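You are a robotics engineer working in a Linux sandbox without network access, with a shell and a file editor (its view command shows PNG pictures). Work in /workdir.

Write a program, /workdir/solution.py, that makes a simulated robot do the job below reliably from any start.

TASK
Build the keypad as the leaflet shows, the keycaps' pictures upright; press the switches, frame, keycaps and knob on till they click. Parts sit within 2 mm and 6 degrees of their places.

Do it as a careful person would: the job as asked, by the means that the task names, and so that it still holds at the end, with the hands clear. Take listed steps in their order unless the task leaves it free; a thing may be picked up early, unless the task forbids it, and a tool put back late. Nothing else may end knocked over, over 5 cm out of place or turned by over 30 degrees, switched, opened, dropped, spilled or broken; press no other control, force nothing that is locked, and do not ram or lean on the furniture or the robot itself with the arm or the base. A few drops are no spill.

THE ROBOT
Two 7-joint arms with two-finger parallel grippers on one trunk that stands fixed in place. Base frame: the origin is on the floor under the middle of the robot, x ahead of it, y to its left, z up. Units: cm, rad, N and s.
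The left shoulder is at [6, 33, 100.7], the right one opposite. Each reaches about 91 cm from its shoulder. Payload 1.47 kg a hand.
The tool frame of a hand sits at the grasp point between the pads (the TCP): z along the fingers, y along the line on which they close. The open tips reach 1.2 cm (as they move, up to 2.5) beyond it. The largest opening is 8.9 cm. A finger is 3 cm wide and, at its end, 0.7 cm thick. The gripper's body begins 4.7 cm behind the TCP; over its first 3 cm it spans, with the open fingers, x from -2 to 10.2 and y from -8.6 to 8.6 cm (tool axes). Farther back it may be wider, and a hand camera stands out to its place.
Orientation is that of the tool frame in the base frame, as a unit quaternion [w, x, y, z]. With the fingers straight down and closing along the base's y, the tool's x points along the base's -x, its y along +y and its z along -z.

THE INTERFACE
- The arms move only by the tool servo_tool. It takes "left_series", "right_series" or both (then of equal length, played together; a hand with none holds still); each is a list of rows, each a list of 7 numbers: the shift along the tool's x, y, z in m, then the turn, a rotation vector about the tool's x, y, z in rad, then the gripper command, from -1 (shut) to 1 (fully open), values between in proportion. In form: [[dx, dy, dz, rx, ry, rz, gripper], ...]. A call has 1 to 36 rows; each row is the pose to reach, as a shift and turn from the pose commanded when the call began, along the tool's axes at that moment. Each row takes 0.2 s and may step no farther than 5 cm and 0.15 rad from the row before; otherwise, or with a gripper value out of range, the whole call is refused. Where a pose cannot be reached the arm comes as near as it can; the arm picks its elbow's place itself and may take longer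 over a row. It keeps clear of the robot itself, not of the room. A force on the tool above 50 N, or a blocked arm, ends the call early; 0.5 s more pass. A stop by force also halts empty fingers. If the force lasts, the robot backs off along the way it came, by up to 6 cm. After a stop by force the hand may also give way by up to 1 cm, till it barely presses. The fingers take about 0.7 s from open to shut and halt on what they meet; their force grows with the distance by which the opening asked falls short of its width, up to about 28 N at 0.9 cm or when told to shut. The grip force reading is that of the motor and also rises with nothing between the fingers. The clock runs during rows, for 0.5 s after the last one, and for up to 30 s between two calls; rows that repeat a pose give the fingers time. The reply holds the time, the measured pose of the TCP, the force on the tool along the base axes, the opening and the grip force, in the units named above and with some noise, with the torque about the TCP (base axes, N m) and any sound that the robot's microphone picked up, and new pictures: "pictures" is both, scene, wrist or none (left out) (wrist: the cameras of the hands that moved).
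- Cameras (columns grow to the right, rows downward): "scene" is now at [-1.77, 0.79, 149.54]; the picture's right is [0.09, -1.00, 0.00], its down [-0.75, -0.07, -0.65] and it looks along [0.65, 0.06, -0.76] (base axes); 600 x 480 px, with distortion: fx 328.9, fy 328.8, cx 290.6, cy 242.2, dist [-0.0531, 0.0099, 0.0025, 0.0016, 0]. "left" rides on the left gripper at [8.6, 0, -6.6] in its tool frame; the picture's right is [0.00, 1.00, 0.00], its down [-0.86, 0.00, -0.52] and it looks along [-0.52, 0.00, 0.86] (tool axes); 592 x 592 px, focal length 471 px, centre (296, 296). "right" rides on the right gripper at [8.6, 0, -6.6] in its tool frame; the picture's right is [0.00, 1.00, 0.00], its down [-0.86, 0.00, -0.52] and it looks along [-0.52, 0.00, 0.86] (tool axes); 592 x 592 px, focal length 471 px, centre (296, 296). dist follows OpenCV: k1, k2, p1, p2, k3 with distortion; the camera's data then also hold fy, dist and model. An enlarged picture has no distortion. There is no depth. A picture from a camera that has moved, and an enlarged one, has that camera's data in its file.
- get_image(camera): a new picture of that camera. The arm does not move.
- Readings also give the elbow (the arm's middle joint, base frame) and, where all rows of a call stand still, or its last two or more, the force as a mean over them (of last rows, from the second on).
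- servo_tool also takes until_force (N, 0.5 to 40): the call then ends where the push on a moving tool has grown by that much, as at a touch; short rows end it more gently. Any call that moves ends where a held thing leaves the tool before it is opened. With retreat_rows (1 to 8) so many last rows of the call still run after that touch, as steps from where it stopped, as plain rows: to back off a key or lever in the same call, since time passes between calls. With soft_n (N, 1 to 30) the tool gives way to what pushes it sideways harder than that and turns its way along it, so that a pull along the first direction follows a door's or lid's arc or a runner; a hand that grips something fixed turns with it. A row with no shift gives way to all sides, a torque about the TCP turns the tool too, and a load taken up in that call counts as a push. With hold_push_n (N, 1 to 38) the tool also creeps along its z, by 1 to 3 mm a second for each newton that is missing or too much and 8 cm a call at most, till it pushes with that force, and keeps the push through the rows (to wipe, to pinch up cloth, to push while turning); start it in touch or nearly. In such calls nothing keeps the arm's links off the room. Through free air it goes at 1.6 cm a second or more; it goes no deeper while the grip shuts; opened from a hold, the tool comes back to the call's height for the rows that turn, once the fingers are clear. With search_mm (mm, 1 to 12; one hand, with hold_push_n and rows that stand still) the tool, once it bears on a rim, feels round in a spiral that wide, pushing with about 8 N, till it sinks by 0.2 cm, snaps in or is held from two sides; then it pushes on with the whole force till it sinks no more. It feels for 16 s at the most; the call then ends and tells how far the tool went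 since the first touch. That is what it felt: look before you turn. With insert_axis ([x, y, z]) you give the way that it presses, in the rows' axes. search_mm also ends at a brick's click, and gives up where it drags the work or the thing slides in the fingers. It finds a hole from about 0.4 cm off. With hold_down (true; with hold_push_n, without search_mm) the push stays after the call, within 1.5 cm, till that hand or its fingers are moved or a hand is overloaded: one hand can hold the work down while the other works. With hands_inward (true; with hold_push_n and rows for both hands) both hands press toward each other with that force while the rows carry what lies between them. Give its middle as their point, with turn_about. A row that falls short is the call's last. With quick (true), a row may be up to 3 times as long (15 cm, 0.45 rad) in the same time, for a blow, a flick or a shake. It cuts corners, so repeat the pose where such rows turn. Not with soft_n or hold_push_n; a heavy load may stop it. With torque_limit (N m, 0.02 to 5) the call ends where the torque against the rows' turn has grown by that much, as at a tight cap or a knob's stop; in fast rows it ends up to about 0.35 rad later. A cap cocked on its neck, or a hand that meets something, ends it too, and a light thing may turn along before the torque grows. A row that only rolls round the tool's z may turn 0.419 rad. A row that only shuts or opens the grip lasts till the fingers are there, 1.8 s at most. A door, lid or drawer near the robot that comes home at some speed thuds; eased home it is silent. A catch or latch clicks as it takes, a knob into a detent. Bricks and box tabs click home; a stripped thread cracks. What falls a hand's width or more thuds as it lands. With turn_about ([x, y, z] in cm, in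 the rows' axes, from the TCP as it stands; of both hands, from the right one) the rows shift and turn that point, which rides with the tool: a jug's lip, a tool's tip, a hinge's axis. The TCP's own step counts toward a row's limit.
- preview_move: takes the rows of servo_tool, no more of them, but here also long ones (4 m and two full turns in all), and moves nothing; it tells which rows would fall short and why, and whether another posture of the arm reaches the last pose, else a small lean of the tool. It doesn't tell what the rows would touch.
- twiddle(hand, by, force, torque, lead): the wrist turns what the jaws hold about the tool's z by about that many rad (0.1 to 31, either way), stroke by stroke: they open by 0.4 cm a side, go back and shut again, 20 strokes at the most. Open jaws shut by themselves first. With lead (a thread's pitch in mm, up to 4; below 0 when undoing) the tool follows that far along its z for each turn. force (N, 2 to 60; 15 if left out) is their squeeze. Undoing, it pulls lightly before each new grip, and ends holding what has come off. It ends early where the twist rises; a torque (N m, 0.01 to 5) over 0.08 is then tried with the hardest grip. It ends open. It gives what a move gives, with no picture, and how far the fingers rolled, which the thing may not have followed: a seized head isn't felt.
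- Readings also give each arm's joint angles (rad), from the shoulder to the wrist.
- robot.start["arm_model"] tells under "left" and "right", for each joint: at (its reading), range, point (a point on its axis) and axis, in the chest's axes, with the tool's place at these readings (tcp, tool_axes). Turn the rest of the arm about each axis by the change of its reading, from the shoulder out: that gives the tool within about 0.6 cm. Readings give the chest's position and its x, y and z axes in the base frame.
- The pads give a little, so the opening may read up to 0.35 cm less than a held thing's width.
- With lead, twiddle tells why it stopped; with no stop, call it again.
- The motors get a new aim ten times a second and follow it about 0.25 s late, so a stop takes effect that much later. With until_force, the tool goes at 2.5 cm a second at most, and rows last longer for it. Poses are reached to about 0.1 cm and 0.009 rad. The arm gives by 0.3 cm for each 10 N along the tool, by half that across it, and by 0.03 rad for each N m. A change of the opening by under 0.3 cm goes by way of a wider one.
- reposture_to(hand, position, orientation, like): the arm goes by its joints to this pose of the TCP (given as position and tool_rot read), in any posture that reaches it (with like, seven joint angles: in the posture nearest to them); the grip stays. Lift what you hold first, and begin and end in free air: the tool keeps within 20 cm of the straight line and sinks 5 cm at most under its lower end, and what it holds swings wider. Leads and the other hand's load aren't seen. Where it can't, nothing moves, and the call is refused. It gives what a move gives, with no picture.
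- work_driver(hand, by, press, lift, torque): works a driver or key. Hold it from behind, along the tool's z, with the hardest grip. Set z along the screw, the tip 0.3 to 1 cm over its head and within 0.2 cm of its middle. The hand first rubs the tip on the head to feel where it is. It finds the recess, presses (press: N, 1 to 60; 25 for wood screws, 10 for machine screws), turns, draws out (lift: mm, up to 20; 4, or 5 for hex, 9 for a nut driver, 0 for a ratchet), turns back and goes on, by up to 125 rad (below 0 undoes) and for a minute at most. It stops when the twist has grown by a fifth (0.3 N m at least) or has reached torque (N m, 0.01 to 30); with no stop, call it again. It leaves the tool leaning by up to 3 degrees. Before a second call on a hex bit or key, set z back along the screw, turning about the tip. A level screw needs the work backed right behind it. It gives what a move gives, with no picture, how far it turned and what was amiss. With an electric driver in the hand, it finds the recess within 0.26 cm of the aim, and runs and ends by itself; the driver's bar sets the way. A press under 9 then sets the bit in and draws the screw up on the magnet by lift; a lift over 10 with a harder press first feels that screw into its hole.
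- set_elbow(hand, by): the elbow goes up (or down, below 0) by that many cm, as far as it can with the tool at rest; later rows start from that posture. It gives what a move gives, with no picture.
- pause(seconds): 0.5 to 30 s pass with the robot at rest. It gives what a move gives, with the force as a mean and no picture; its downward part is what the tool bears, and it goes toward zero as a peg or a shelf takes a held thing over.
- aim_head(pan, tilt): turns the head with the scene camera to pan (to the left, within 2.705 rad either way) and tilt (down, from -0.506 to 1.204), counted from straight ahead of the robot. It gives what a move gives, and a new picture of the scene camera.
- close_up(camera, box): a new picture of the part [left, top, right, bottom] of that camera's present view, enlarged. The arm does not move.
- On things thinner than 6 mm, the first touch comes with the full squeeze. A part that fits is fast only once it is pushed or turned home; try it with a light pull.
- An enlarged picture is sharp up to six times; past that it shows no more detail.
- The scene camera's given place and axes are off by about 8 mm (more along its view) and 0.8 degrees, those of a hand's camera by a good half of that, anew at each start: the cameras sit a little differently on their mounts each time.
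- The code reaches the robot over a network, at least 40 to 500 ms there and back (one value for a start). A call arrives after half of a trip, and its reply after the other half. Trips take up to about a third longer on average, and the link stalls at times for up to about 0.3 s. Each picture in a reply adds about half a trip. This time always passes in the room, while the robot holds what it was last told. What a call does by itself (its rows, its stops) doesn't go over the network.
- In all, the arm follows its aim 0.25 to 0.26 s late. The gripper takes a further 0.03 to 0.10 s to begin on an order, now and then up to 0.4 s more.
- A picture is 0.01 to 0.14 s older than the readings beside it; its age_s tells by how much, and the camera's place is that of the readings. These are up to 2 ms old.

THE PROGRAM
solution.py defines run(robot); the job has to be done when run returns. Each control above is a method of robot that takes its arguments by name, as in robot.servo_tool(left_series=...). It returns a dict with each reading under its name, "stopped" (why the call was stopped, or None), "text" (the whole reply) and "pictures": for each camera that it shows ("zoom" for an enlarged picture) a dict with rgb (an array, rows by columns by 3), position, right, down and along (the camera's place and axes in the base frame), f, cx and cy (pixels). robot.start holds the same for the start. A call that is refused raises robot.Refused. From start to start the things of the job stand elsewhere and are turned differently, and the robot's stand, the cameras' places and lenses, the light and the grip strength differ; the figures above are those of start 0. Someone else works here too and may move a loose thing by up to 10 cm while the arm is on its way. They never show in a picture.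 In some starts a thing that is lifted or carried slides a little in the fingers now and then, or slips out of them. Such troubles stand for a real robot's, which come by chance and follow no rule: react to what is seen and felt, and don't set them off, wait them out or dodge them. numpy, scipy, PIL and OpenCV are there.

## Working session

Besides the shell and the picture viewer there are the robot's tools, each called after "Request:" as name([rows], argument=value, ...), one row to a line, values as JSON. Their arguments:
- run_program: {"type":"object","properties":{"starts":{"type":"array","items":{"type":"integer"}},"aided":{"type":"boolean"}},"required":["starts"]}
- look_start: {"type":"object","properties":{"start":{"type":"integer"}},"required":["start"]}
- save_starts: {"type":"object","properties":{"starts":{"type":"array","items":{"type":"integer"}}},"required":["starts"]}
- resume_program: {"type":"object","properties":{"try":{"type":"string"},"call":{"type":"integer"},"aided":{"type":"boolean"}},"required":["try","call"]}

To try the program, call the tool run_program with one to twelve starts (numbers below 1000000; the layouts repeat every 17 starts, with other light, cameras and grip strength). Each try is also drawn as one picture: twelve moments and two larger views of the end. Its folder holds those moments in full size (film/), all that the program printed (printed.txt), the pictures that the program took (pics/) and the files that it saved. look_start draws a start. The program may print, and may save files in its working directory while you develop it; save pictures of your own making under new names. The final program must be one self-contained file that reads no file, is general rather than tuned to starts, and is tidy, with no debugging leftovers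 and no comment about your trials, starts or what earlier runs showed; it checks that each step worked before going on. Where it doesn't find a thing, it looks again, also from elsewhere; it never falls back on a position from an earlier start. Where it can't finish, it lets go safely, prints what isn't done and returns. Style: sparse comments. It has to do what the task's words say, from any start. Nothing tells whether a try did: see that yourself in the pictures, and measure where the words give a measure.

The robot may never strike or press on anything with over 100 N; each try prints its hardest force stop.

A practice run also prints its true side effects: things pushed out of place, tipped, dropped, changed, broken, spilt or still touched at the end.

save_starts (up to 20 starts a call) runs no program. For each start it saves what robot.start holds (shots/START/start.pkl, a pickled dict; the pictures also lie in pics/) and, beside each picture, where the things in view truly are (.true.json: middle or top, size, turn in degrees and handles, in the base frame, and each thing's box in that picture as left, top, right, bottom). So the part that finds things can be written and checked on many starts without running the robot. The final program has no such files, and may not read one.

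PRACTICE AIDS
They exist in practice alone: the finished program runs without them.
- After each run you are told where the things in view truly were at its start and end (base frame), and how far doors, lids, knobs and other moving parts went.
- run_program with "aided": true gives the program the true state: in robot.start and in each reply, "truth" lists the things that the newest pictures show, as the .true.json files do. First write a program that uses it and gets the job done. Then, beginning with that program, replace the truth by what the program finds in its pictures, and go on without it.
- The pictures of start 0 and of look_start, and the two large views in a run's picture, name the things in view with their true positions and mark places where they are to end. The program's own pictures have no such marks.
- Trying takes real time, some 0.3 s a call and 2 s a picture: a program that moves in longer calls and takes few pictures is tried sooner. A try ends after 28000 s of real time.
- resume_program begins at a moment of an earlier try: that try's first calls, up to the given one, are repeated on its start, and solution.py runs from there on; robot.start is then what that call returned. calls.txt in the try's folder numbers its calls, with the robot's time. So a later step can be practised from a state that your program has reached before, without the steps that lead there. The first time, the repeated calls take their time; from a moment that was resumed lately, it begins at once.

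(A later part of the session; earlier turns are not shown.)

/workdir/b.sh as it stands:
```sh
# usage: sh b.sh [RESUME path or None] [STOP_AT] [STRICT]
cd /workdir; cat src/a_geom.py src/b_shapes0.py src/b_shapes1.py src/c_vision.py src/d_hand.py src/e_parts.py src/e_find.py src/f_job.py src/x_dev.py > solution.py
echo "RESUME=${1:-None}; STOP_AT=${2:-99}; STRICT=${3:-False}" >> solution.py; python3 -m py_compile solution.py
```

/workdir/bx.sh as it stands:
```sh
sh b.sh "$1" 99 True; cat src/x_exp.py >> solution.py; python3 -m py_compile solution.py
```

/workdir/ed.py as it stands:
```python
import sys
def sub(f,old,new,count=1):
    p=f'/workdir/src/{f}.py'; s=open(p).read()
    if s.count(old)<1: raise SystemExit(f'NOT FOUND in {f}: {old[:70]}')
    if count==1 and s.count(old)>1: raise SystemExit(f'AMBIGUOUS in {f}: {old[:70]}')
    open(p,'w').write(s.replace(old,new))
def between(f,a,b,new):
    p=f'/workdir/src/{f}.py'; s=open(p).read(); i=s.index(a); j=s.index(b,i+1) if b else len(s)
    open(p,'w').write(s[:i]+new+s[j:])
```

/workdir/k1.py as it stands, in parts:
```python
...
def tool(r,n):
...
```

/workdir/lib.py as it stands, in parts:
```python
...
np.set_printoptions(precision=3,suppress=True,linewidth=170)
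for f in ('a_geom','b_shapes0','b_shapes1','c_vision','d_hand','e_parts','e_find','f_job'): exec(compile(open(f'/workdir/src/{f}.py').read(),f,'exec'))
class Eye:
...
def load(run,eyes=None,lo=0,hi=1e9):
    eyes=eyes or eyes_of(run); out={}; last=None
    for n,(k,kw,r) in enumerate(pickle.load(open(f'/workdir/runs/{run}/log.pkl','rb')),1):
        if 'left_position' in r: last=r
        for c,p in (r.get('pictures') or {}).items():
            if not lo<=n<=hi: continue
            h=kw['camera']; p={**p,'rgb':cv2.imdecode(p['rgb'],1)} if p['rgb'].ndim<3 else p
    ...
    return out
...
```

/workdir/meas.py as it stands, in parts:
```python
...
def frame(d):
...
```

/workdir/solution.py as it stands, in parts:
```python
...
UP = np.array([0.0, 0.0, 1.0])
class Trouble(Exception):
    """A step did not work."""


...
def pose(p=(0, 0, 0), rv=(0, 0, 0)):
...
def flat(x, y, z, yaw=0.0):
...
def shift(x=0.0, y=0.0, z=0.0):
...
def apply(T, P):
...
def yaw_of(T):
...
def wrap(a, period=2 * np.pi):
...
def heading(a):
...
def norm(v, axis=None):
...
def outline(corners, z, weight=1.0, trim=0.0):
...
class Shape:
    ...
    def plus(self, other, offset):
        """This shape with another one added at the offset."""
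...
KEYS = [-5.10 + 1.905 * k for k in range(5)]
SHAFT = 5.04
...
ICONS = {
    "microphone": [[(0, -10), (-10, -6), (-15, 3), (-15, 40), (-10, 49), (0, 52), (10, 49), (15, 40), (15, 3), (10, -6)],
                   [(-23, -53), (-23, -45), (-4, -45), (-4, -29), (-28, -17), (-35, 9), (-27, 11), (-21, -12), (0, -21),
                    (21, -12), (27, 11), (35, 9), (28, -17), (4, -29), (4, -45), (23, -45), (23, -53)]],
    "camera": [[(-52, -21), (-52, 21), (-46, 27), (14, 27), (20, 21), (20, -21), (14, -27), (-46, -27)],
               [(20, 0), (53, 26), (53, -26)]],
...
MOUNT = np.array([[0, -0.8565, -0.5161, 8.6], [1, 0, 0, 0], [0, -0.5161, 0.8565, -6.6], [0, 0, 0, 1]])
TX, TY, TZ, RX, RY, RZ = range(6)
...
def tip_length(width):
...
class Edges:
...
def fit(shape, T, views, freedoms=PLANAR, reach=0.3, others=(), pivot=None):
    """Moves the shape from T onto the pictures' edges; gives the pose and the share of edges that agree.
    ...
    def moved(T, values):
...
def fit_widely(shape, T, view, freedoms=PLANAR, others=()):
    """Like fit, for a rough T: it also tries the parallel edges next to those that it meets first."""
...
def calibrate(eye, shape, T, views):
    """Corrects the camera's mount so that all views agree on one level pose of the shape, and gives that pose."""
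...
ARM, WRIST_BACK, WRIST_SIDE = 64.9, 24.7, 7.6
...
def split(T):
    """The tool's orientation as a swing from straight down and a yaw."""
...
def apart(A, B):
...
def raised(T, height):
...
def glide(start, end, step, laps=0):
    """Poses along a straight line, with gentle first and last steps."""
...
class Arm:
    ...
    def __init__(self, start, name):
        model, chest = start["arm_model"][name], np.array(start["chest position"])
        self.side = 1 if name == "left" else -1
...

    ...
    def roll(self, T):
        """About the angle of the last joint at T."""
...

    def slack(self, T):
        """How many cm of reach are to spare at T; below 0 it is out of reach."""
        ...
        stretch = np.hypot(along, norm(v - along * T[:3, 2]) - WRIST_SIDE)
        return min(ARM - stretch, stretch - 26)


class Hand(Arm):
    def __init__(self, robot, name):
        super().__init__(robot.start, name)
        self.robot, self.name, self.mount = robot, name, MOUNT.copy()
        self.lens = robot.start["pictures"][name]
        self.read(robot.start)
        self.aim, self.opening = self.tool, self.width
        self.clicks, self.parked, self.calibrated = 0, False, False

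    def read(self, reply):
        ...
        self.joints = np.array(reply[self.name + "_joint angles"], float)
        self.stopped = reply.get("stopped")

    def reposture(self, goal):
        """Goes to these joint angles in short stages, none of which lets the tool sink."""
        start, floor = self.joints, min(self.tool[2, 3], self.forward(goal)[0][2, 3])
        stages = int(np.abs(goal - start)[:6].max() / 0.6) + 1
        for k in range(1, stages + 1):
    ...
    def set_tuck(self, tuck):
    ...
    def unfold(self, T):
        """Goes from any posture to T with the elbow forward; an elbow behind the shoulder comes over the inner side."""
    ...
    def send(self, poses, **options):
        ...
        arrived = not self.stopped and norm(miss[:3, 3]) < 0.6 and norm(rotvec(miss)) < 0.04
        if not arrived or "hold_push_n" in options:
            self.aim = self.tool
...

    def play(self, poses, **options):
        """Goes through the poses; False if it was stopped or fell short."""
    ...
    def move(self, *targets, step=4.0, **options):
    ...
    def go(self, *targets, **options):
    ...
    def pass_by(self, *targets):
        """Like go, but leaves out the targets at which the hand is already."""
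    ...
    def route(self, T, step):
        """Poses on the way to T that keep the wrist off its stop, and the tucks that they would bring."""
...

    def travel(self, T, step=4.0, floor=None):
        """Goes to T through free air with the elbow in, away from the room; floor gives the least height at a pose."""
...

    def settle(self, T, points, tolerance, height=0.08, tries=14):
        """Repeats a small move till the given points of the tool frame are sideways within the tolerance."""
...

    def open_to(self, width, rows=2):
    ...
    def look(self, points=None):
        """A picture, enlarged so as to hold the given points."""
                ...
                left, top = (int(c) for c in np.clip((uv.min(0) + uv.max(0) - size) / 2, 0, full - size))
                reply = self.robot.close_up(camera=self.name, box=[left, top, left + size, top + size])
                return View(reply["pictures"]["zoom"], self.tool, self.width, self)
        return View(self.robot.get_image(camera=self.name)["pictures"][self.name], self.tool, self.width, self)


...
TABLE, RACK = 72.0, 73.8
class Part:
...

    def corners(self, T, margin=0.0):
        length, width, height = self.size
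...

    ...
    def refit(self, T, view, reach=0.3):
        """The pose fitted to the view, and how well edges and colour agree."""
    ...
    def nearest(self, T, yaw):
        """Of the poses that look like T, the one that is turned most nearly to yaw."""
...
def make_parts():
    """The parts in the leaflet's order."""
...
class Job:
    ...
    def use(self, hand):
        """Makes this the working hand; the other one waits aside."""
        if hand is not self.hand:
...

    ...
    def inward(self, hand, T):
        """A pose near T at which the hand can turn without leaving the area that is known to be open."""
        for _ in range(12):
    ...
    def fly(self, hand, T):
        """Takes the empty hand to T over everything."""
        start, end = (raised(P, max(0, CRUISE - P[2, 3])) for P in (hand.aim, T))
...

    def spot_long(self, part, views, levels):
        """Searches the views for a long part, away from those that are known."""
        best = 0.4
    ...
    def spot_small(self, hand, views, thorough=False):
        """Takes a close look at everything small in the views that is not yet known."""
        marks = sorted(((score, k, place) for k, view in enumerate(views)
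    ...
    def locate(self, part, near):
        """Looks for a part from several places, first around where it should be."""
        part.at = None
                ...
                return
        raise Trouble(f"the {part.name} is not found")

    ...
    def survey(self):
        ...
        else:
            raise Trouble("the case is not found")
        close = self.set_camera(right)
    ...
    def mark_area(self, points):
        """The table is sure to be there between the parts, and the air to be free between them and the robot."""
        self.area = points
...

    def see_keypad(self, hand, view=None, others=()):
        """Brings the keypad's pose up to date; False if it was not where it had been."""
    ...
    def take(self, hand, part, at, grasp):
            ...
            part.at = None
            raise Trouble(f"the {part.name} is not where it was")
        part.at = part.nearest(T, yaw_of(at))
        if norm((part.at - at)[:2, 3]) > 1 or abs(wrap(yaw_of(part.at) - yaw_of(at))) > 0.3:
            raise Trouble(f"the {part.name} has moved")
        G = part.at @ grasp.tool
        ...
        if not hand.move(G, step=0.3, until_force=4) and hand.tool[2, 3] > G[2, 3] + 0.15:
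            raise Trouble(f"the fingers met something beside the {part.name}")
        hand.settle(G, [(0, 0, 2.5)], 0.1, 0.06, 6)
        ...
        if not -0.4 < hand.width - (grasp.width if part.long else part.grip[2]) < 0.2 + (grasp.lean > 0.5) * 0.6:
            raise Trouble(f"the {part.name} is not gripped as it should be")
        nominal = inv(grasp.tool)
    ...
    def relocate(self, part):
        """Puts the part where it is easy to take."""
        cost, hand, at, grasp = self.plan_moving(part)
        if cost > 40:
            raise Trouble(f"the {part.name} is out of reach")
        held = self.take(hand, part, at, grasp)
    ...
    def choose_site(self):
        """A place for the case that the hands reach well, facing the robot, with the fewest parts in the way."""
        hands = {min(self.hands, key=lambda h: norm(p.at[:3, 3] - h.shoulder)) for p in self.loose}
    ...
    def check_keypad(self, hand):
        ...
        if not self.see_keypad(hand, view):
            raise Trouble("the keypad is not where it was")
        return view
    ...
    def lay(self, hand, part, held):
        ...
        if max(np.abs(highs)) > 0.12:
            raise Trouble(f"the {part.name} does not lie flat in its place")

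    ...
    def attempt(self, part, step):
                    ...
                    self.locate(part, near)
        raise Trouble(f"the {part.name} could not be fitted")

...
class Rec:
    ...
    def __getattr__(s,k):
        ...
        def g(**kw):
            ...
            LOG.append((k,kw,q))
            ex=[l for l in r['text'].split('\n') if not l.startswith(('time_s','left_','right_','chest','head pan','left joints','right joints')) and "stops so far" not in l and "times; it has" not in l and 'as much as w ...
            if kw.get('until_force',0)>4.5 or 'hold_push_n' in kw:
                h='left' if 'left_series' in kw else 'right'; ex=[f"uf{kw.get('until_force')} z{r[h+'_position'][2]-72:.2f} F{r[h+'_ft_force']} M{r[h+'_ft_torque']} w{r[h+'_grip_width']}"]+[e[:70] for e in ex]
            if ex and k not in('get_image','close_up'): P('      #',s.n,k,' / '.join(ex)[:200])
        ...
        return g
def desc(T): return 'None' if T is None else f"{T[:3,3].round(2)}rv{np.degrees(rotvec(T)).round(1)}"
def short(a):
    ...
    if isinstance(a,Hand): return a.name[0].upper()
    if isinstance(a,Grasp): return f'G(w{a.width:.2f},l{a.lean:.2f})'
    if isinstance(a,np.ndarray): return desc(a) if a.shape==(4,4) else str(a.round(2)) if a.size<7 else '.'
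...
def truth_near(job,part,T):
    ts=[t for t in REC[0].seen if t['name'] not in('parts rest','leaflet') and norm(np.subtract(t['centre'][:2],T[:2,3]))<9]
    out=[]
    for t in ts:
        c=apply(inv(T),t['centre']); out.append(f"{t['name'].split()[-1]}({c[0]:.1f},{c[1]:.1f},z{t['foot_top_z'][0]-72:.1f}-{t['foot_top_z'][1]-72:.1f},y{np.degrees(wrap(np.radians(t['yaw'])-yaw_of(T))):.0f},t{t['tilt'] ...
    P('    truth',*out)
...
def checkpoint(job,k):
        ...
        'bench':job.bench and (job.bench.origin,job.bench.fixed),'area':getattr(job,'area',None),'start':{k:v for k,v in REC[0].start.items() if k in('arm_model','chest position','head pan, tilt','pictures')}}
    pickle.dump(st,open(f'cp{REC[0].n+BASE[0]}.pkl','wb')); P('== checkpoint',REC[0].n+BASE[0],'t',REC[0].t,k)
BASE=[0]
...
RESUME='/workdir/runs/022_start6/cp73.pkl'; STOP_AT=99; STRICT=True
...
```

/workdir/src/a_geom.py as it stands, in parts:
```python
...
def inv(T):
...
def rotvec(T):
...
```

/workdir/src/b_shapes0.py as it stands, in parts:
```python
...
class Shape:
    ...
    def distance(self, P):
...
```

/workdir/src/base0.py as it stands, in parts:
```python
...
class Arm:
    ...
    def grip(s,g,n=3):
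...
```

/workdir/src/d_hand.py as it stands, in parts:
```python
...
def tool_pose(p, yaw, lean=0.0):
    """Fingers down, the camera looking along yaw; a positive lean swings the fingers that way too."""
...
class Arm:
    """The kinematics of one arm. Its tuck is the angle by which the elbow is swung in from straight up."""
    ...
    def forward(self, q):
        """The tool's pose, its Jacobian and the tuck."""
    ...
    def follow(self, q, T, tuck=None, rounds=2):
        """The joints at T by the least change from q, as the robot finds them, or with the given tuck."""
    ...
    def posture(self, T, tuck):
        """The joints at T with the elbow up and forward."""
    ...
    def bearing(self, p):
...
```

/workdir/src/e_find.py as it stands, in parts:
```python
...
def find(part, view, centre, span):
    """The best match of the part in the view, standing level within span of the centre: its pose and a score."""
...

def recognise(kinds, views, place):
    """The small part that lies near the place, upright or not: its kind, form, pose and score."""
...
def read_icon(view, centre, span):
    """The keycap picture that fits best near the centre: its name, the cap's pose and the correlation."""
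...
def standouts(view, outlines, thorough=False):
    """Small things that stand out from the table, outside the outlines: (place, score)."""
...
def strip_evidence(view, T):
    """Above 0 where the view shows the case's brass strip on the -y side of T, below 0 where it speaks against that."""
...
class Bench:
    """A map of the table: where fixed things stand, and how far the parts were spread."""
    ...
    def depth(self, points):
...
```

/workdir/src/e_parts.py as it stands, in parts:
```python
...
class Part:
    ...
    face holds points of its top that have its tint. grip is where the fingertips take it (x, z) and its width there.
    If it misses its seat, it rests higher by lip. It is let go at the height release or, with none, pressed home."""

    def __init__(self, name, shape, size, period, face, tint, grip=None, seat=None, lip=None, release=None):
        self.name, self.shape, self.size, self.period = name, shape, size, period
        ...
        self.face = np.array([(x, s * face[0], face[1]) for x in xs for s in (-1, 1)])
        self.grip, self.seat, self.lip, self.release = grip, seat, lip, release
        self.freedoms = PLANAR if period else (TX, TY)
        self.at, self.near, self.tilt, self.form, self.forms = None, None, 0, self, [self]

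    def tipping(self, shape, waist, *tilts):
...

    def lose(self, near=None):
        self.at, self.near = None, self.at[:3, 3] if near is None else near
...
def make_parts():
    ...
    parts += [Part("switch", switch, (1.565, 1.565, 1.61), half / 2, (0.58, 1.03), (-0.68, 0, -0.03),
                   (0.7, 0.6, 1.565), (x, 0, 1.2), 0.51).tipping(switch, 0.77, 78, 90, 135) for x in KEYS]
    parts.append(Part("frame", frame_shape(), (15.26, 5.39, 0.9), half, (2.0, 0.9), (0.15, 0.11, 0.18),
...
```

```bash
cd /workdir && grep "truth" runs/022_start6/trace.txt | tail -3 | cut -c1-900; grep -n -B3 -A12 "until_force=2" exp4.py | sed -n 1,60p; ls runs | tail -30 | tr '\n' ' '
```

```text
    truth case(0.0,-0.0,z0.0-1.7,y180,t0) pad(0.0,-0.0,z0.5-0.7,y1,t0) board(0.0,-0.0,z0.7-3.0,y-0,t0) plate(0.0,-0.0,z1.4-1.7,y-0,t0) switch(-5.1,-0.0,z1.5-3.1,y-179,t0) keycap(-5.1,-0.0,z2.7-3.8,y-0,t0) switch(-3.2,0.0,z1.4-3.0,y2,t1) keycap(-3.2,0.0,z2.6-3.8,y-0,t1) switch(0.6,-0.0,z1.4-3.1,y180,t0) keycap(-1.3,0.0,z2.6-3.8,y-0,t0) switch(2.6,0.0,z1.5-3.1,y1,t0) keycap(0.6,-0.0,z2.6-3.8,y-0,t0) switch(-1.3,0.0,z1.4-3.1,y-90,t0) keycap(2.6,0.0,z2.7-3.8,y-0,t0) frame(0.0,-0.0,z1.5-2.4,y-0,t0)
    truth case(0.1,-0.0,z0.0-1.7,y180,t0) pad(0.1,-0.0,z0.5-0.7,y1,t0) board(-0.0,-0.1,z0.7-3.0,y1,t0) plate(0.1,-0.0,z1.4-1.7,y-0,t0) switch(-5.0,-0.1,z1.5-3.1,y-179,t0) keycap(-5.0,-0.1,z2.7-3.8,y-0,t0) switch(-3.1,-0.0,z1.4-3.0,y2,t1) keycap(-3.1,-0.0,z2.6-3.8,y-0,t1) switch(0.7,-0.0,z1.4-3.1,y180,t0) keycap(-1.2,0.0,z2.6-3.8,y-0,t0) switch(2.6,0.0,z1.5-3.1,y1,t0) keycap(0.7,-0.0,z2.6-3.8,y-0,t0) switch(-1.2,0.0,z1.4-3.1,y-90,t0) keycap(2.6,0.0,z2.7-3.8,y-0,t0) frame(0.1,-0.0,z1.5-2.4,y-0,t0) knob(5.1,-0.0,z1.9-3.7,y136,t0)
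    truth case(0.1,-0.0,z0.0-1.7,y180,t0) pad(0.1,-0.0,z0.5-0.7,y1,t0) board(-0.0,-0.1,z0.7-3.0,y1,t0) plate(0.1,-0.0,z1.4-1.7,y-0,t0) switch(-5.0,-0.1,z1.5-3.1,y-179,t0) keycap(-5.0,-0.1,z2.7-3.8,y-0,t0) switch(-3.1,-0.0,z1.4-3.0,y2,t1) keycap(-3.1,-0.0,z2.6-3.8,y-0,t1) switch(0.7,-0.0,z1.4-3.1,y180,t0) keycap(-1.2,0.0,z2.6-3.8,y-0,t0) switch(2.6,0.0,z1.5-3.1,y1,t0) keycap(0.7,-0.0,z2.6-3.8,y-0,t0) switch(-1.2,0.0,z1.4-3.1,y-90,t0) keycap(2.6,0.0,z2.7-3.8,y-0,t0) frame(0.1,-0.0,z1.5-2.4,y-0,t0) knob(5.1,-0.0,z1.9-3.7,y136,t0)
013_start0 014_start0 015_start0 016_start0 017_start0 018_start0 018_start1 018_start2 018_start3 018_start4 018_start5 018_start6 018_start7 018_start8 019_start12 019_start13 019_start16 019_start9 020_start0 021_start0 022_start0 022_start1 022_start12 022_start13 022_start2 022_start3 022_start6 022_start9 023_start6 024_start6 
```

```bash
cd /workdir && cat > /tmp/t5.py <<'E'
import sys; sys.path.insert(0,'/workdir')
from lib import *
st=pickle.load(open('/workdir/shots/0/start.pkl','rb'))
A=Arm(st,'right')
for p in ((60,-5,78),(68,10,78),(55,-25,78)):
  T=tool_pose(p,A.bearing(p)-1.0)
  for d in (0.15,0.3,0.6):
    q0=A.posture(T,0.45); q1=A.follow(q0,T,0.45+d,6)
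    M=A.forward((q0+q1)/2)[0]; print(p,d,np.abs(q1-q0).max().round(2),(M-T)[:3,3],np.degrees(rotvec(inv(T)@M)))
E
OMP_NUM_THREADS=1 python3 /tmp/t5.py; grep -c reposture runs/022_start6/calls.txt; head -5 runs/022_start6/calls.txt | cut -c1-200
```

```text
(60, -5, 78) 0.15 0.17 [-0.045 -0.133 -0.159] [0.212 0.14  0.151]
(60, -5, 78) 0.3 0.32 [-0.153 -0.529 -0.575] [0.779 0.507 0.628]
(60, -5, 78) 0.6 0.57 [-0.431 -2.048 -1.84 ] [2.586 1.638 2.614]
(68, 10, 78) 0.15 0.61 [-0.946  0.795  4.121] [-6.058 -3.772 -1.879]
(68, 10, 78) 0.3 0.63 [-0.919  0.833  4.351] [-6.176 -3.854 -1.886]
(68, 10, 78) 0.6 1.0 [-0.691 -0.622  2.757] [-4.685 -2.796  0.1  ]
(55, -25, 78) 0.15 0.17 [-0.122 -0.124 -0.181] [0.307 0.175 0.173]
(55, -25, 78) 0.3 0.31 [-0.437 -0.478 -0.615] [1.09  0.592 0.69 ]
(55, -25, 78) 0.6 0.54 [-1.412 -1.748 -1.798] [3.435 1.766 2.72 ]
40
1 1.7 s reposture_to
2 2.9 s reposture_to
3 7.1 s reposture_to
4 9.0 s reposture_to
5 10.8 s reposture_to
```

```bash
cd /workdir && grep -ln "until_force" *.py; for r in 014 015 016; do echo == $r; head -c 1500 runs/${r}_start0/printed.txt; done; grep -n "def pinch" -A22 exp*.py | head -50
```

```text
exp1.py
exp2.py
exp3.py
exp4.py
solution.py
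== 014
found [61.626 27.939 73.8  ] rv[  0.     0.   -82.99] 0.9857834104833931
width 1.2
in hand [-0.041  0.027 -0.06 ] rv[ 0.   -0.33  0.2 ] 0.9677283533594825
case [62.562  7.875 72.   ] rv[  0.     0.   -56.89] 0.9859846764662135
True
[-0.09  -0.004  1.253] rv[0.04 0.09 0.  ] [ 0.2  1.4 -0.4] None
   truth [('circuit board', [62.5, 8.0, 74.5], -57.0, 1, [73.3, 75.7])]
   truth [('keypad case', [62.7, 7.6, 72.9], -57.0, 0, [72.0, 73.7]), ('circuit board', [62.5, 7.9, 74.2], -57.0, 3, [72.7, 75.7])]
found [69.053 28.849 73.8  ] rv[  0.     0.   -83.06] 0.9888682745825603
width 3.62
in hand [-0.02   0.028 -0.007] rv[ 0.    0.31 -0.07] 0.9137502944757862
case [62.745  7.632 72.   ] rv[  0.     0.   -56.97] 0.8430222390621521
True
True [-0.017 -0.009  1.953] rv[ 0.08 -0.03 -0.02]
Traceback (most recent call last):
  File "solution.py", line 615, in run
    try: main(robot)
         ~~~~^^^^^^^
  File "solution.py", line 652, in main
    L.open_to(4.3); L.go(raised(L.aim,4),step=1.5); v=L.look(); show('brass plate','keypad case')
                    ~~~~^^^^^^^^^^^^^^^^^^^^^^^^^^
  File "solution.py", line 537, in go
    raise Trouble(f"the {self.name} hand did not arrive ({self.stopped})")
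<run_path>.Trouble: the left hand did not arrive (None)
== 015
[62.35  7.82 79.25] rv[158.08 -85.6   -1.08] [ 1.058  0.944 -0.894  1.501  0.794  1.1   -1.009]
[62.34  7.82 79.24] rv[158.08 -85.6   -1.08] [ 1.058  0.946 -0.894  1.501  0.794  1.1   -1.009]
[62.34  7.81 79.24] rv[158.08 -85.6   -1.08] [ 1.058  0.946 -0.894  1.501  0.794  1.1   -1.009]
[62.34  7.81 79.24] rv[158.08 -85.6   -1.08] [ 1.058  0.946 -0.894  1.501  0.794  1.1   -1.009]
[62.34  7.81 79.24] rv[158.08 -85.6   -1.08] [ 1.058  0.946 -0.894  1.501  0.794  1.1   -1.009]
time_s: 140.0
left_position: [62.34, 7.81, 79.24]
left_tool_rot: [0.002, 0.879, -0.476, -0.006]
left_ft_force: [0.0, -0.4, 0.4]
left_mean force: [-0.03, 0.46, -0.04]
left_ft_torque: [-0.03, 0.0, -0.02]
left_grip_width: 4.31
left_grip_force: 0.0
left_joint angles: [1.058, 0.946, -0.894, 1.501, 0.794, 1.1, -1.009]
left_elbow: [22.25, 12.55, 115.37]
right_position: [45.98, -21.93, 103.95]
right_tool_rot: [-0.002, 0.435, 0.9, -0.001]
right_ft_force: [0.5, 0.2, -0.7]
right_mean force: [-0.11, 0.16, 0.19]
right_ft_torque: [0.0, 0.02, 0.02]
right_grip_width: 8.88
right_grip_force: 0.2
right_joint angles: [2.166, 0.485, -2.121, 2.039, 0.414, 1.393, -2.33]
right_elbow: [3.41, -21.02, 127.78]
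left joints allow a turn about the tool's z of: [2.967, -4.189]
chest position: [-0.01, -0.0, 100.7]
chest axes: [[1.0, 0.0, 0.0], [0.0, 1.0, 0.0], [0.0, 0.0, 1.0]]
head pan, tilt: [0.094, 0.857]
== 016
[62.74  7.65 76.29] rv[157.7  -86.31   0.54] [ 1.047  0.997 -0.869  1.504  0.846  1.037 -1.04 ]
   # 1 preview_move every row is in reach
every row is in reach
[62.36  7.85 79.23] rv[157.98 -85.55  -1.26] [ 1.056  0.944 -0.894  1.503  0.794  1.1   -1.011]
   truth [('brass plate', [62.7, 7.7, 73.7], -57.0, 1, [73.5, 73.9])]
[62.54  7.85 83.22] rv[157.98 -85.55  -1.26] [ 1.072  0.901 -0.944  1.475  0.763  1.176 -0.993]
   truth [('brass plate', [62.7, 7.7, 73.7], -57.0, 1, [73.5, 73.9])]
```

```bash
cd /workdir && grep -n "until_force" -B6 -A6 exp3.py | cut -c1-220 | head -50; echo; grep -n "until_force" -B3 -A4 exp2.py | cut -c1-220 | head -40
```

```text
3-    Tc=flat(62.72,7.62,72,np.radians(-56.8)); placed=[(slab(12.76,2.54,0.2),shift(z=0.51))]
4-    L.go(raised(L.aim,14)); L.reposture(L.posture(tool_pose((58,20,92),np.pi/2)))
5-    sh=board_shape(); T=flat(61.6,27.9,73.8,np.radians(-83))
6-    H=pick(L,sh,T,(12.87,2.6,2.2),tool_pose((SHAFT-0.6,0,tip_length(1.2)+0.22),0),1.21)
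7-    L.travel(raised(Tc@inv(H),6)); H,Tc=relook(L,sh,H,Tc,placed)
8-    G=Tc@shift(z=1.35)@inv(H); L.go(raised(G,1),step=1.5); L.go(raised(G,0.5)); print(L.settle(raised(G,0.5),apply(H,[(-6.4,0,0),(6.4,0,0)]),0.04)); 
9:    L.move(G,step=0.2,until_force=3); print(desc(inv(Tc)@L.tool@H),L.force,L.stopped); L.look(); show('circuit board')
10-    L.open_to(1.9); L.go(raised(L.aim,4),step=1.5); v=L.look(); show('circuit board','keypad case')
11-    placed.append((sh,shift(z=0.71)))
12-    sh=plate_shape(); T=flat(69.1,28.9,73.8,np.radians(-83))
13-    H=pick(L,sh,T,(13.67,3.61,0.26),tool_pose((0,0,tip_length(3.6)-0.12),np.pi),3.61)
14-    L.travel(raised(Tc@inv(H),6)); H,Tc=relook(L,sh,H,Tc,placed)
15-    G=Tc@shift(z=RIM+0.2)@inv(H); L.go(raised(G,1.3),step=1.5); print(L.settle(raised(G,1.3),apply(H,[(-6.4,0,0),(6.4,0,0)]),0.05)); L.go(G,step=0.5)
--
22-        T=flat(x,y,72,wrap(np.radians(yaw+45),np.pi/2)-np.pi*0.75)
23-        H=pick(L,sh,T,(2.4,2.4,1.6),tool_pose((0.7,0,tip_length(1.56)+0.6),np.pi),1.565)
24-        S=Tc@shift(KEYS[k],0,0); L.travel(raised(S@inv(H),6)); L.go(raised(S@inv(H),3)); H,Tc=relook(L,sh,H,Tc,placed,(2.4,2.4,1.6))
25-        S=Tc@shift(KEYS[k],0,1.22); G=S@inv(H)
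26-        L.go(raised(G,0.7),step=1); print(L.settle(raised(G,0.7),[H[:3,3]],0.025),robot.n)
27-        for f in (3,8,14):
28:            L.move(raised(G,-0.5),step=0.1,until_force=f); print(f,desc(inv(S)@L.tool@H),L.force); 
29-        L.look(); show('key switch',near=Tc)
30-        L.open_to(2.4); L.go(raised(L.aim,3),step=1.5); L.open_to(0); P=S@tool_pose((0,0,2.46+1.61),np.pi/2+np.pi)
31-        P=S@tool_pose((0.8,0,2.46+1.61),np.pi)
32-        L.go(raised(P,0.6))
33:        for f in (2,6,12,20): L.move(raised(P,-1.2),step=0.1,until_force=f); print('press',f,desc(inv(S)@L.tool@DOWN@shift(z=-2.46)),L.force)
34-        L.go(raised(L.aim,4)); L.look(); show('key switch',near=Tc); placed.append((sh,shift(KEYS[k],0,1.22)))

12-    for depth,squeeze in ((0.0,0.3),(0.0,0.7),(0.1,0.3),(0.1,0.7),(0.1,3),(0.2,0.5)):
13-        L.open_to(w+1.0); L.go(raised(T@G,4))
14-        v=L.look(box_points(T,*dims)); T,a=fit(sh,T,[v],reach=0.5); print(desc(T),a); show('circuit board')
15:        L.go(raised(T@G,0.4),step=1.5); L.move(raised(T@G,-0.4),step=0.15,until_force=2); print('touch',desc(inv(T@G)@L.tool),L.force)
16-        L.go(raised(L.aim,-depth)); print('pressed',desc(inv(T@G)@L.tool),L.force)
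17-        L.open_to(w-squeeze,3); print('>>',depth,squeeze,'width',L.width,L.force,LOG[-1][2]['left_grip_force'],desc(inv(T@G)@L.tool))
18-        H=inv(L.tool)@T
19-        if L.move(raised(L.aim,1.0),step=0.5):
```

```bash
cd /workdir && cp src/f_job.py src/f_job_old.txt && cat > src/f_grasp.py <<'E'
# ---------------------------------------------------------------- grasps

GAP = 1.4


class Grasp:
    """A way to hold a part: the tool's pose in the part's frame, and the part's width between the fingers.

    A grasp that is not square takes the part across its corners, and turns it."""

    def __init__(self, tool, width, lean=0.0, square=True):
        self.tool, self.width, self.lean, self.square = tool, width, abs(lean), square
        inner, outer = (width + GAP) / 2, (width + GAP) / 2 + 4.2
        xs = np.linspace(-1.5, 1.5 if self.lean < 0.5 else 0.3, 5)
        self.footprint = mirrored([(x, inner + y, 2.4) for x in xs for y in (0, 0.7)])
        self.corners = mirrored([(x, inner + 0.35, tip_length(width) - 0.4) for x in (-1.1, 1.1)])
        self.back = mirrored([(-1.5, inner + 0.5, z) for z in (0, -2.5)]
                             + [(-2, y, z) for y in (0, outer / 2, outer) for z in (-4.7, -8)])
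        self.body = mirrored([(-2, outer, -4.7), (10.2, 4, -4.7), (12, 3, -8)])


def mirrored(points):
    return np.vstack([points, np.multiply(points, (1, -1, 1))])


def upright_grasp(x, y, z, yaw, width, square=True):
    return Grasp(tool_pose((x, y, z + tip_length(width)), yaw), width, 0, square)


def corner_grasp(z, yaw, lean, width, square=True):
    """A grasp with those corners of the fingertips that lie away from the camera."""
    T = tool_pose((0, 0, 0), yaw, lean)
    return Grasp(shift(*z * UP - apply(T, (-1.1, 0, tip_length(width) - 0.4))) @ T, width, lean, square)


def fitting_grasps(part):
    """The grasps with which the part can be fitted."""
    x, z, width = part.grip
    if part.at[2, 3] < TABLE + 1:
        z = max(z, 0.0)
    return [upright_grasp(x, 0, z, yaw, width) for yaw in ((0,) if part.name == "board" else (0, np.pi))]


def moving_grasps(part):
    """The grasps with which the part can be put elsewhere; leaning ones reach farther."""
    if part.grip is None:
        return [upright_grasp(0, y, 0.65, yaw, 1.25) for y in (-1.975, 1.975) for yaw in (0, np.pi)]
    if part.name == "frame":
        return [Grasp(pose((0, y, 0.35), (np.sign(y) * -lean, 0, 0)) @ upright_grasp(0, 0, 0, yaw, 1.45).tool, 1.45, lean)
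                for y in (-1.97, 1.97) for yaw in (0, np.pi) for lean in (0, 0.1, 0.2, 0.3)]
    if part.long:
        return fitting_grasps(part)
    grasps, step = [], np.pi / 8
    symmetry = np.pi if part.form.tilt % 180 else np.pi / 2 if part.period else step
    for yaw in np.arange(16) * step:
        square = abs(wrap(yaw, symmetry)) < 0.01
        width = part.grip[2] if square else 2 * np.abs(part.form.shape.points @ heading(yaw + np.pi / 2)).max()
        grasps += [upright_grasp(*x * heading(yaw)[:2], min(part.grip[1], 0.4), yaw, width, square) for x in (-0.7, 0, 0.7)]
        grasps += [corner_grasp(0.52, yaw, -lean, width, square) for lean in (0.7, 0.85, 1.0)]
    return grasps


def righting_grasps(part):
    """The grasps from which a swing of the hand tips a fallen part toward upright."""
    yaws = np.arange(4) * np.pi / 2 if part.form.tilt == 180 else [np.pi]
    return [corner_grasp(0.95, yaw, 0.2, part.grip[2]) for yaw in yaws]


E
cat > src/f_job.py <<'E'
# ---------------------------------------------------------------- the job

CRUISE = TABLE + 11
SAFE, POSSIBLE = 10, 40
# Sockets along a part, and the parts that would catch in them if they passed right underneath.
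MATES = {"board": ([SHAFT], ["knob"]), "plate": (KEYS, ["switch"]), "switch": ([0], list(ICONS))}
# Where a part that is laid in is felt, and how the fingers are turned there.
FEELS = {"pad": ((-4.3, 4.3), 0), "board": ((-4.3, 2.3), 0), "plate": ((-5.5, 3.2), np.pi / 2)}


class Job:
    """The hand at work holds the load at the pose held, in its tool frame. The case takes on each fitted part."""

    def __init__(self, robot):
        self.mishaps = (Trouble, robot.Refused)
        self.hands = [Hand(robot, "left"), Hand(robot, "right")]
        self.parts = make_parts()
        self.case, self.loose = self.parts[0], self.parts[1:]
        self.bench = self.area = self.on_table = self.inside = self.site = self.load = self.held = None
        self.hand = right = self.hands[1]
        ahead = 68 * heading(robot.start["head pan, tilt"][0])
        self.hub = right.shoulder + heading(right.bearing(ahead)) * min(54, norm((ahead - right.shoulder)[:2]))
        self.hub[2] = TABLE + 28

    # ------------------------------------------------------------ moving about

    def park(self):
        hand = self.hand
        if not hand.parked:
            hand.opening = 2.0
            self.fly(self.inward(raised(hand.aim, max(0, TABLE + 20 - hand.aim[2, 3]))))
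            hand.unfold(hand.rest)
            hand.parked = True

    def use(self, hand):
        """Makes this the working hand; the other one waits aside."""
        if hand is not self.hand:
            self.park()
            self.hand = hand
        if hand.parked:
            hand.parked = False
            hand.unfold(self.inward(tool_pose(self.hub - 6 * UP, hand.bearing(self.hub) + 0.6 * hand.side)))
        if not hand.calibrated:
            self.set_camera()

    def inward(self, T):
        """A pose near T at which the hand can turn without leaving the area that is known to be open."""
        for _ in range(12):
            if self.inside is None or self.inside(T[:3, 3]) > 4:
                break
            way = (self.hub - T[:3, 3]) * (1, 1, 0)
            T = shift(*way / max(1, norm(way))) @ T
        return self.hand.within_reach(T, 1.5)

    def fly(self, T):
        """Takes the empty hand to T over everything."""
        hand = self.hand
        start, end = (raised(P, max(0, CRUISE - P[2, 3])) for P in (hand.aim, T))
        hand.pass_by(hand.within_reach(start, 0.5), self.inward(start))
        hand.travel(self.inward(end))
        hand.pass_by(hand.within_reach(end, min(0.5, hand.slack(T))), T)

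    def headroom(self, T):
        """By how much the load and the fingers clear everything with the tool at T, less a margin."""
        things = np.vstack([apply(p.at, p.form.shape.points[::2]) for p in self.known(self.load)])
        fingers = mirrored([(-1.5, 2, 2.5), (1.5, 2, 2.5), (-2, 2, -1), (-2, 4, -4.7)])
        points = apply(T, np.vstack([apply(self.held, self.load.form.shape.points[::9]), fingers]))
        near = norm(things[:, None, :2] - points[:, :2], 2) < 3.5
        return min(points[:, 2].min() - RACK, (points[:, 2] - things[:, 2:])[near].min(initial=np.inf)) - 0.6

    def mate_gap(self, poses):
        """How near the load's sockets come to their mates on this way, seen from above."""
        xs, names = MATES.get(self.load.name, ([0], []))
        mates = np.reshape([p.at[:2, 3] for p in self.known() if p.name in names], (-1, 2))
        way = np.array([apply(P @ self.held, [(x, 0, 0) for x in xs])[:, :2] for P in poses])
        way = np.vstack([way] + [way[:-1] * s + way[1:] * (1 - s) for s in np.arange(1, 8) / 8])
        return norm(way[:, :, None] - mates, 3).min(initial=0.9)

    def steer(self, poses):
        """Bends a way round the load's mates, and lifts it just over what lies there."""
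        k = np.arange(len(poses))
        phase, (dx, dy) = np.pi * k / k[-1], (poses[-1] - poses[0])[:2, 3]
        aside, ways = heading(np.arctan2(dx, -dy)) * min(4, 0.4 * k[-1]), []
        for a, b in itertools.product(np.linspace(-1, 1, 9), np.linspace(-0.4, 0.4, 5)):
            way = [shift(*aside * d) @ P for P, d in zip(poses, a * np.sin(phase) + b * np.sin(2 * phase))]
            ways.append((abs(a) + abs(b) - 20 * self.mate_gap(way) - 20 * min(0.5, *map(self.hand.slack, way)), way))
        poses = min(ways, key=lambda w: w[0])[1]
        floors = np.array([P[2, 3] - min(0, self.headroom(P)) for P in poses])
        poses = [raised(P, z - P[2, 3]) for P, z in zip(poses, (floors - 1.2 * np.abs(k[:, None] - k)).max(1))]
        return glide(self.hand.aim, poses[0], 1.5) + poses[1:]

    def carry(self, T):
        """Takes the load to T, low over the table."""
        hand = self.hand
        hand.go(raised(hand.aim, max(0.5, -self.headroom(hand.aim))), step=1.0)
        for stop in (self.inward(hand.aim), self.inward(T), T):
            if apart(raised(stop, (hand.aim - stop)[2, 3]), hand.aim) > 0.3:
                hand.travel(raised(stop, -self.headroom(stop)), 2.5, self.steer)
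        hand.go(T, step=1.0)

    # ------------------------------------------------------------ finding the parts

    def known(self, but=None):
        return [p for p in [self.case] + self.loose if p.at is not None and p is not but]

    def missing(self):
        """One small part of each kind that is still to be found."""
        return list({p.name: p for p in self.loose[::-1] if p.at is None and not p.long}.values())

    def outlines(self, but=None, margin=0.0):
        return [p.corners(p.at, margin) for p in self.known(but)]

    def mark_area(self):
        """The table is sure to be there between the parts, and the air to be free between them and the robot."""
        self.area = np.vstack(self.outlines() + ([] if self.area is None else [self.area]))
        self.on_table = self.bench.depth(self.area)
        self.inside = self.bench.depth(np.vstack([self.area, self.hub] + [h.shoulder for h in self.hands]))

    def look_from(self, T, points=None):
        self.hand.opening = 8.9
        self.fly(T)
        return self.hand.look(points)

    def look_round(self, place, count):
        yaws = self.hand.bearing(place) + self.hand.side * (0.2 + 2 * np.pi * np.arange(count) / (count + 0.4))
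        return [self.look_from(tool_pose(place, yaw)) for yaw in yaws]

    def spot_long(self, part, views, levels):
        """Searches the views for a long part, away from those that are known."""
        best = 0.5
        for view in views:
            for z in levels:
                T, score = find(part, view, np.r_[view.tool[:2, 3] - 14 * view.tool[:2, 0], z], 32)
                if (score > best and norm(T[:2, 3]) > 44
                        and all(norm((T - p.at)[:2, 3]) > 2.5 for p in self.known(part) if p.long)):
                    best, part.at = score, T if part.last is None else part.nearest(T, yaw_of(part.last))
            if best > 0.8:
                break

    def spot_small(self, views, thorough=False):
        """Takes a close look at everything small in the views that is not yet known."""
        marks = sorted(((score, k, place) for k, view in enumerate(views)
                        for place, score in standouts(view, self.outlines(margin=0.8), thorough)), key=lambda m: -m[0])
        places = []
        for _, k, place in marks:
            reachable = min(norm((place - h.shoulder)[:2]) for h in self.hands) < 89
            likely = norm(place[:2]) > 44 and norm(place - self.case.at[:3, 3]) < 50
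            if reachable and (likely or thorough) and all(norm(place - other) > 1.8 for _, other in places):
                places.append((k, place))
        for batch in (places[:13], places[13:24]):
            doubts = []
            for k, place in sorted(batch, key=lambda m: -m[0]):
                if self.missing():
                    view = self.look_from(views[k].tool, surroundings(place))
                    part, form, T, score = recognise(self.missing(), [view], place)
                    if score > 0.75 and not form.tilt:
                        self.note(part, form, T)
                    elif score > 0.35:
                        doubts.append((score, T[:3, 3]))
            for _, place in sorted(doubts, key=lambda d: -d[0])[:5]:
                if self.missing() and self.vacant(place):
                    self.examine(place)

    def vacant(self, place):
        return all(norm((place - p.at[:3, 3])[:2]) > 1.2 for p in self.known())

    def note(self, part, form, T):
        if self.vacant(T[:3, 3]):
            part.at, part.form = T, form

    def examine(self, place):
        """Looks at a small thing from three sides, to tell what it is and how it lies."""
        place, views = np.r_[place[:2], TABLE], []
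        for yaw in self.hand.bearing(place) + self.hand.side * np.array([0, 1.7, -1.7]):
            T = self.inward(tool_pose(place + 9 * UP - 3 * heading(yaw), yaw))
            dx, dy, _ = place - T[:3, 3]
            views.append(self.look_from(tool_pose(T[:3, 3], np.arctan2(dy, dx)), surroundings(place)))
        part, form, T, score = recognise(self.missing(), views, place)
        if score > 0.55:
            self.note(part, form, T)

    def locate(self, part):
        """Looks for a part from several places, first around where it should be."""
        alike = [p.at[:3, 3] for p in self.known(self.case) if p.long == part.long]
        near = np.mean(alike + [self.hub], 0) if part.last is None else part.last[:3, 3]
        for k, place in enumerate([near, self.hub] + [self.hub + 16 * heading(a) for a in np.arange(4) * np.pi / 2]):
            self.use(min(self.workers(), key=lambda h: norm(place - h.shoulder)))
            T = self.inward(self.hand.within_reach(tool_pose((*place[:2], TABLE + 24), 0), 4))
            views = self.look_round(T[:3, 3], 8 if k == 1 else 5)
            if part.long:
                self.spot_long(part, views, (TABLE,) if part is self.case else (RACK, TABLE))
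            else:
                self.spot_small(views, k > 1)
            if part.at is not None:
                return self.mark_area()
        raise Stuck(f"the {part.name} is not found")

    def set_camera(self):
        """Finds how the hand's camera sits, from views all round the case."""
        hand, case, views = self.hand, self.case, []
        for k in range(6):
            place = apply(case.at, (3.0 * (k % 3 - 1), 0, 16 if k % 2 else 10))
            views.append(self.look_from(hand.within_reach(tool_pose(place, hand.bearing(place) + hand.side * (0.3 + k)), 1.5)))
        case.lose()
        hand.mount = MOUNT
        case.at = calibrate(hand, case.shape, case.last, views)
        hand.calibrated = True
        return views

    def face_case(self, views):
        """Turns the case's frame so that the brass strip is at its front."""
        if sum(strip_evidence(view, self.case.at) for view in views) < 0:
            self.case.at = self.case.at @ flat(0, 0, 0, np.pi)

    def survey(self):
        left, right = self.hands
        left.unfold(left.rest)
        left.parked = True
        right.unfold(tool_pose(self.hub, right.bearing(self.hub) - 0.2))
        for offset in (0, 4, 12, -12):
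            views = self.look_round(self.hub + offset * heading(right.bearing(self.hub) + np.pi / 2), 8)
            self.spot_long(self.case, views, (TABLE,))
            if self.case.at is not None:
                try:
                    close = self.set_camera()
                    break
                except self.mishaps as trouble:
                    print(trouble)
        else:
            raise Stuck("the case is not found")
        self.face_case(views + close)
        self.bench = Bench(self.hub, views + close)
        for part in self.loose:
            if part.long:
                self.spot_long(part, views[::-1], (RACK,))
        self.mark_area()
        self.spot_small(views)
        self.mark_area()

    def see_keypad(self, view, others=()):
        """Brings the keypad's pose up to date."""
        case = self.case
        T, agree = fit(case.shape, case.at, [view], others=others)
        if agree < (0.35 if apart(T, case.at) < 0.25 else 0.55):
            T, agree = fit_widely(case.shape, case.at, view, others=others)
            if agree < 0.55:
                case.lose()
                raise Trouble("the keypad is not where it was")
        case.at = T

    def keypad_view(self, side):
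        place = apply(self.case.at, (0, 0, 11))
        return self.look_from(self.hand.within_reach(tool_pose(place, yaw_of(self.case.at) + side * np.pi / 2), 1))

    # ------------------------------------------------------------ taking and putting down

    def workers(self):
        return [h for h in self.hands if h.calibrated]

    def room_round(self, part):
        """A function that tells how far points are from other things; on the rack the parts lie well apart."""
        return self.bench.room(self.outlines(part)) if part.at[2, 3] < TABLE + 1 else lambda P: np.full(len(P), 9)

    def cost(self, hand, T, grasp, room):
        """How awkward it is to have the tool at T for this grasp."""
        slack = min(hand.slack(T), hand.slack(raised(T, 3)))
        clear = room(apply(T, grasp.footprint)).min()
        beyond = -self.inside(apply(T, grasp.body)).min()
        bumps = (self.case.shape.distance(apply(inv(self.case.at) @ T, grasp.back)).min() < 0.4
                 or apply(T, grasp.corners)[:, 2].min() < TABLE + 0.33)
        return (POSSIBLE * (slack < 0.6) + SAFE * ((clear < 0.3) + 2 * bumps + 2 * (beyond > 7.5))
                + 0.5 * max(0, 5 - slack) + 4 * max(0, 1.2 - clear) + 0.5 * max(0, beyond - 4)
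                + 2 * hand.wound_up(T) + 0.4 * (hand is not self.hand))

    def plan_fitting(self, part):
        """The least cost, and with it the hand, the pose of the part (of those that look alike) and the grasp."""
        room, plans = self.room_round(part), []
        turns = [0] if part.long else np.arange(0, 2 * np.pi - 0.01, part.period or np.pi / 6)
        for hand, turn, grasp in itertools.product(self.workers(), turns, fitting_grasps(part)):
            at = part.at @ flat(0, 0, 0, turn)
            take, give = at @ grasp.tool, self.case.at @ shift(*part.seat) @ grasp.tool
            cost = self.cost(hand, take, grasp, room) + 0.2 * abs(hand.roll(take) - hand.roll(give))
            plans.append((cost + 2 * hand.wound_up(give) + POSSIBLE * (hand.slack(give) < 1), hand, at, grasp))
        return min(plans, key=lambda p: p[0])

    def plan_moving(self, part, grasps):
        room = self.room_round(part)
        return min(((self.cost(hand, part.at @ grasp.tool, grasp, room) + 2 * grasp.lean
                     + (0 if grasp.square else 2 + 6 * abs(grasp.width - part.grip[2])), hand, part.at, grasp)
                    for hand, grasp in itertools.product(self.workers(), grasps)), key=lambda p: p[0])

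    def confirm(self, part, at):
        """Makes sure from close by that the part lies as expected, and finds its exact pose."""
        form, view = part.form, self.hand.look(part.corners(at, 1.2))
        T, score = (None, 0.0) if part.name in ICONS and part.upright else form.refit(at, [view])
        if score < 0.85 and part.level:
            T, score = max((T, score + 0.05), find(form, view, at[:3, 3], 1.5), key=lambda f: f[1])
        if score < (0.4 if part.long else 0.5):
            part.lose()
            raise Trouble(f"the {part.name} is not where it was")
        part.at = form.nearest(T, yaw_of(at))
        if norm((part.at - at)[:2, 3]) > 1 or abs(wrap(yaw_of(part.at) - yaw_of(at))) > 0.3:
            raise Trouble(f"the {part.name} has moved")

    def take(self, part, cost, hand, at, grasp):
        if cost >= POSSIBLE:
            part.lose()
            raise Trouble(f"the {part.name} is out of reach")
        self.use(hand)
        hand.opening = grasp.width + GAP
        self.fly(hand.within_reach(raised(at @ grasp.tool, 6 if part.long else 4), 0.6))
        self.confirm(part, at)
        G = part.at @ grasp.tool
        hand.go(raised(G, 1.8), step=2)
        if apply(G, grasp.corners)[:, 2].min() < TABLE + 0.45 and part.long:
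            # A sheet on the table is pinched lightly, with the fingertips on the table.
            hand.move(raised(G, 0.4), step=0.3, until_force=4)
            hand.move(raised(G, -0.4), step=0.15, until_force=2)
            hand.move(raised(hand.aim, -0.1))
            squeeze = 0.3
        else:
            if hand.move(G, step=0.3, until_force=4):
                hand.settle(G, [(0, 0, 2.5)], 0.1, 0.06, 6)
            squeeze = 0.7 if part.release else 0.9 if grasp.square else grasp.width - 0.3
        if hand.tool[2, 3] > G[2, 3] + 0.2:
            part.lose()
            raise Trouble(f"the fingers met something beside the {part.name}")
        self.load, self.held = part, inv(hand.tool) @ part.at
        hand.open_to(grasp.width - squeeze, 4)
        if not max(hand.opening + 0.12, grasp.width - (0.4 if grasp.square else 1.2)) < hand.width < grasp.width + 0.3:
            self.release(grasp.width + GAP)
            part.lose()
            raise Trouble(f"the {part.name} is not gripped as it should be")
        # The fingers centre and square what they shut on.
        centred = inv(grasp.tool)
        self.held[:3, :3], self.held[1, 3] = centred[:3, :3], centred[1, 3]

    def release(self, width):
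        hand, self.load = self.hand, None
        hand.open_to(width, 4)
        hand.move(raised(hand.aim, 0.6), step=0.3)
        hand.move(hand.within_reach(raised(hand.aim, 4), 0.5), step=1.5)

    def lower(self, G):
        """Brings the load over the tool's pose G and down till it touches; tells how far above G that is."""
        hand = self.hand
        self.carry(raised(G, max(0.8, -self.headroom(G))))
        if hand.move(raised(G, 0.7), step=0.5, until_force=4):
            hand.move(raised(G, -0.5), step=0.15, until_force=2.5)
        return hand.tool[2, 3] - G[2, 3]

    def put(self, G):
        part = self.load
        if self.lower(G) > 0.65:
            for other in self.known(part):
                if not other.long:
                    other.lose()
            raise Trouble(f"the {part.name} cannot be set down there")
        part.at = G @ self.held
        self.release(self.hand.width + GAP)

    def free_place(self, grasp, turn):
        """The tool's pose that sets the load on bare table within easy reach, turned so far from the arm's line."""
        hand, part = self.hand, self.load
        room = self.bench.room(self.outlines(part) + [self.case.corners(self.site)])
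        grid = self.grid(36)
        dx, dy, _ = (grid - hand.shoulder).T
        far, yaws = np.hypot(dx, dy), np.arctan2(dy, dx) + turn
        axis = np.linspace(-0.5, 0.5, 5)[:, None] * (part.size[0] - part.size[1])
        P = grid[:, None] + axis * np.c_[np.cos(yaws), np.sin(yaws), 0 * yaws][:, None]
        cost = (0.04 * norm(grid - part.at[:3, 3], 1) + 2 * np.maximum(0, part.size[1] / 2 + 3.3 - room(P).min(1))
                + 2 * np.maximum(0, 1 - self.on_table(P).min(1))
                + np.maximum(0, far - 63 - 4 * grasp.lean) + np.maximum(0, 48 + 14 * grasp.lean - far))
        places = [(cost[k], flat(*grid[k], yaws[k]) @ grasp.tool) for k in cost.argsort()[:80]]
        G = min(places, key=lambda p: p[0] + self.cost(hand, p[1], grasp, room))[1]
        return raised(G, TABLE - apply(G @ self.held, part.form.shape.points)[:, 2].min())

    def grid(self, span):
        steps = np.arange(-span, span, 1.0)
        return np.array([(x, y, 0) for x in steps for y in steps]) + (*self.hub[:2], TABLE)

    def relocate(self, part):
        """Puts the part where it is easy to take."""
        plan = self.plan_moving(part, moving_grasps(part))
        self.take(part, *plan)
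        T = part.at
        if part.name == "frame" and T[2, 3] > TABLE + 1:
            # The near part of the rack is empty by now.
            self.put(shift(*-11 * T[:3, 1] * np.sign(T[:3, 1] @ (T[:3, 3] - self.hand.shoulder))) @ T @ inv(self.held))
        else:
            self.put(self.free_place(plan[3], yaw_of(T) - self.hand.bearing(T[:3, 3])))

    def stand_up(self, part):
        """Tips a fallen part by nearly a quarter turn, and looks how it has come to rest."""
        plan = self.plan_moving(part, righting_grasps(part))
        if plan[0] >= (SAFE if part.tries % 3 else POSSIBLE):
            return self.relocate(part)
        self.take(part, *plan)
        self.put(self.free_place(corner_grasp(0.8, np.pi, -1.05, part.grip[2]), 0))
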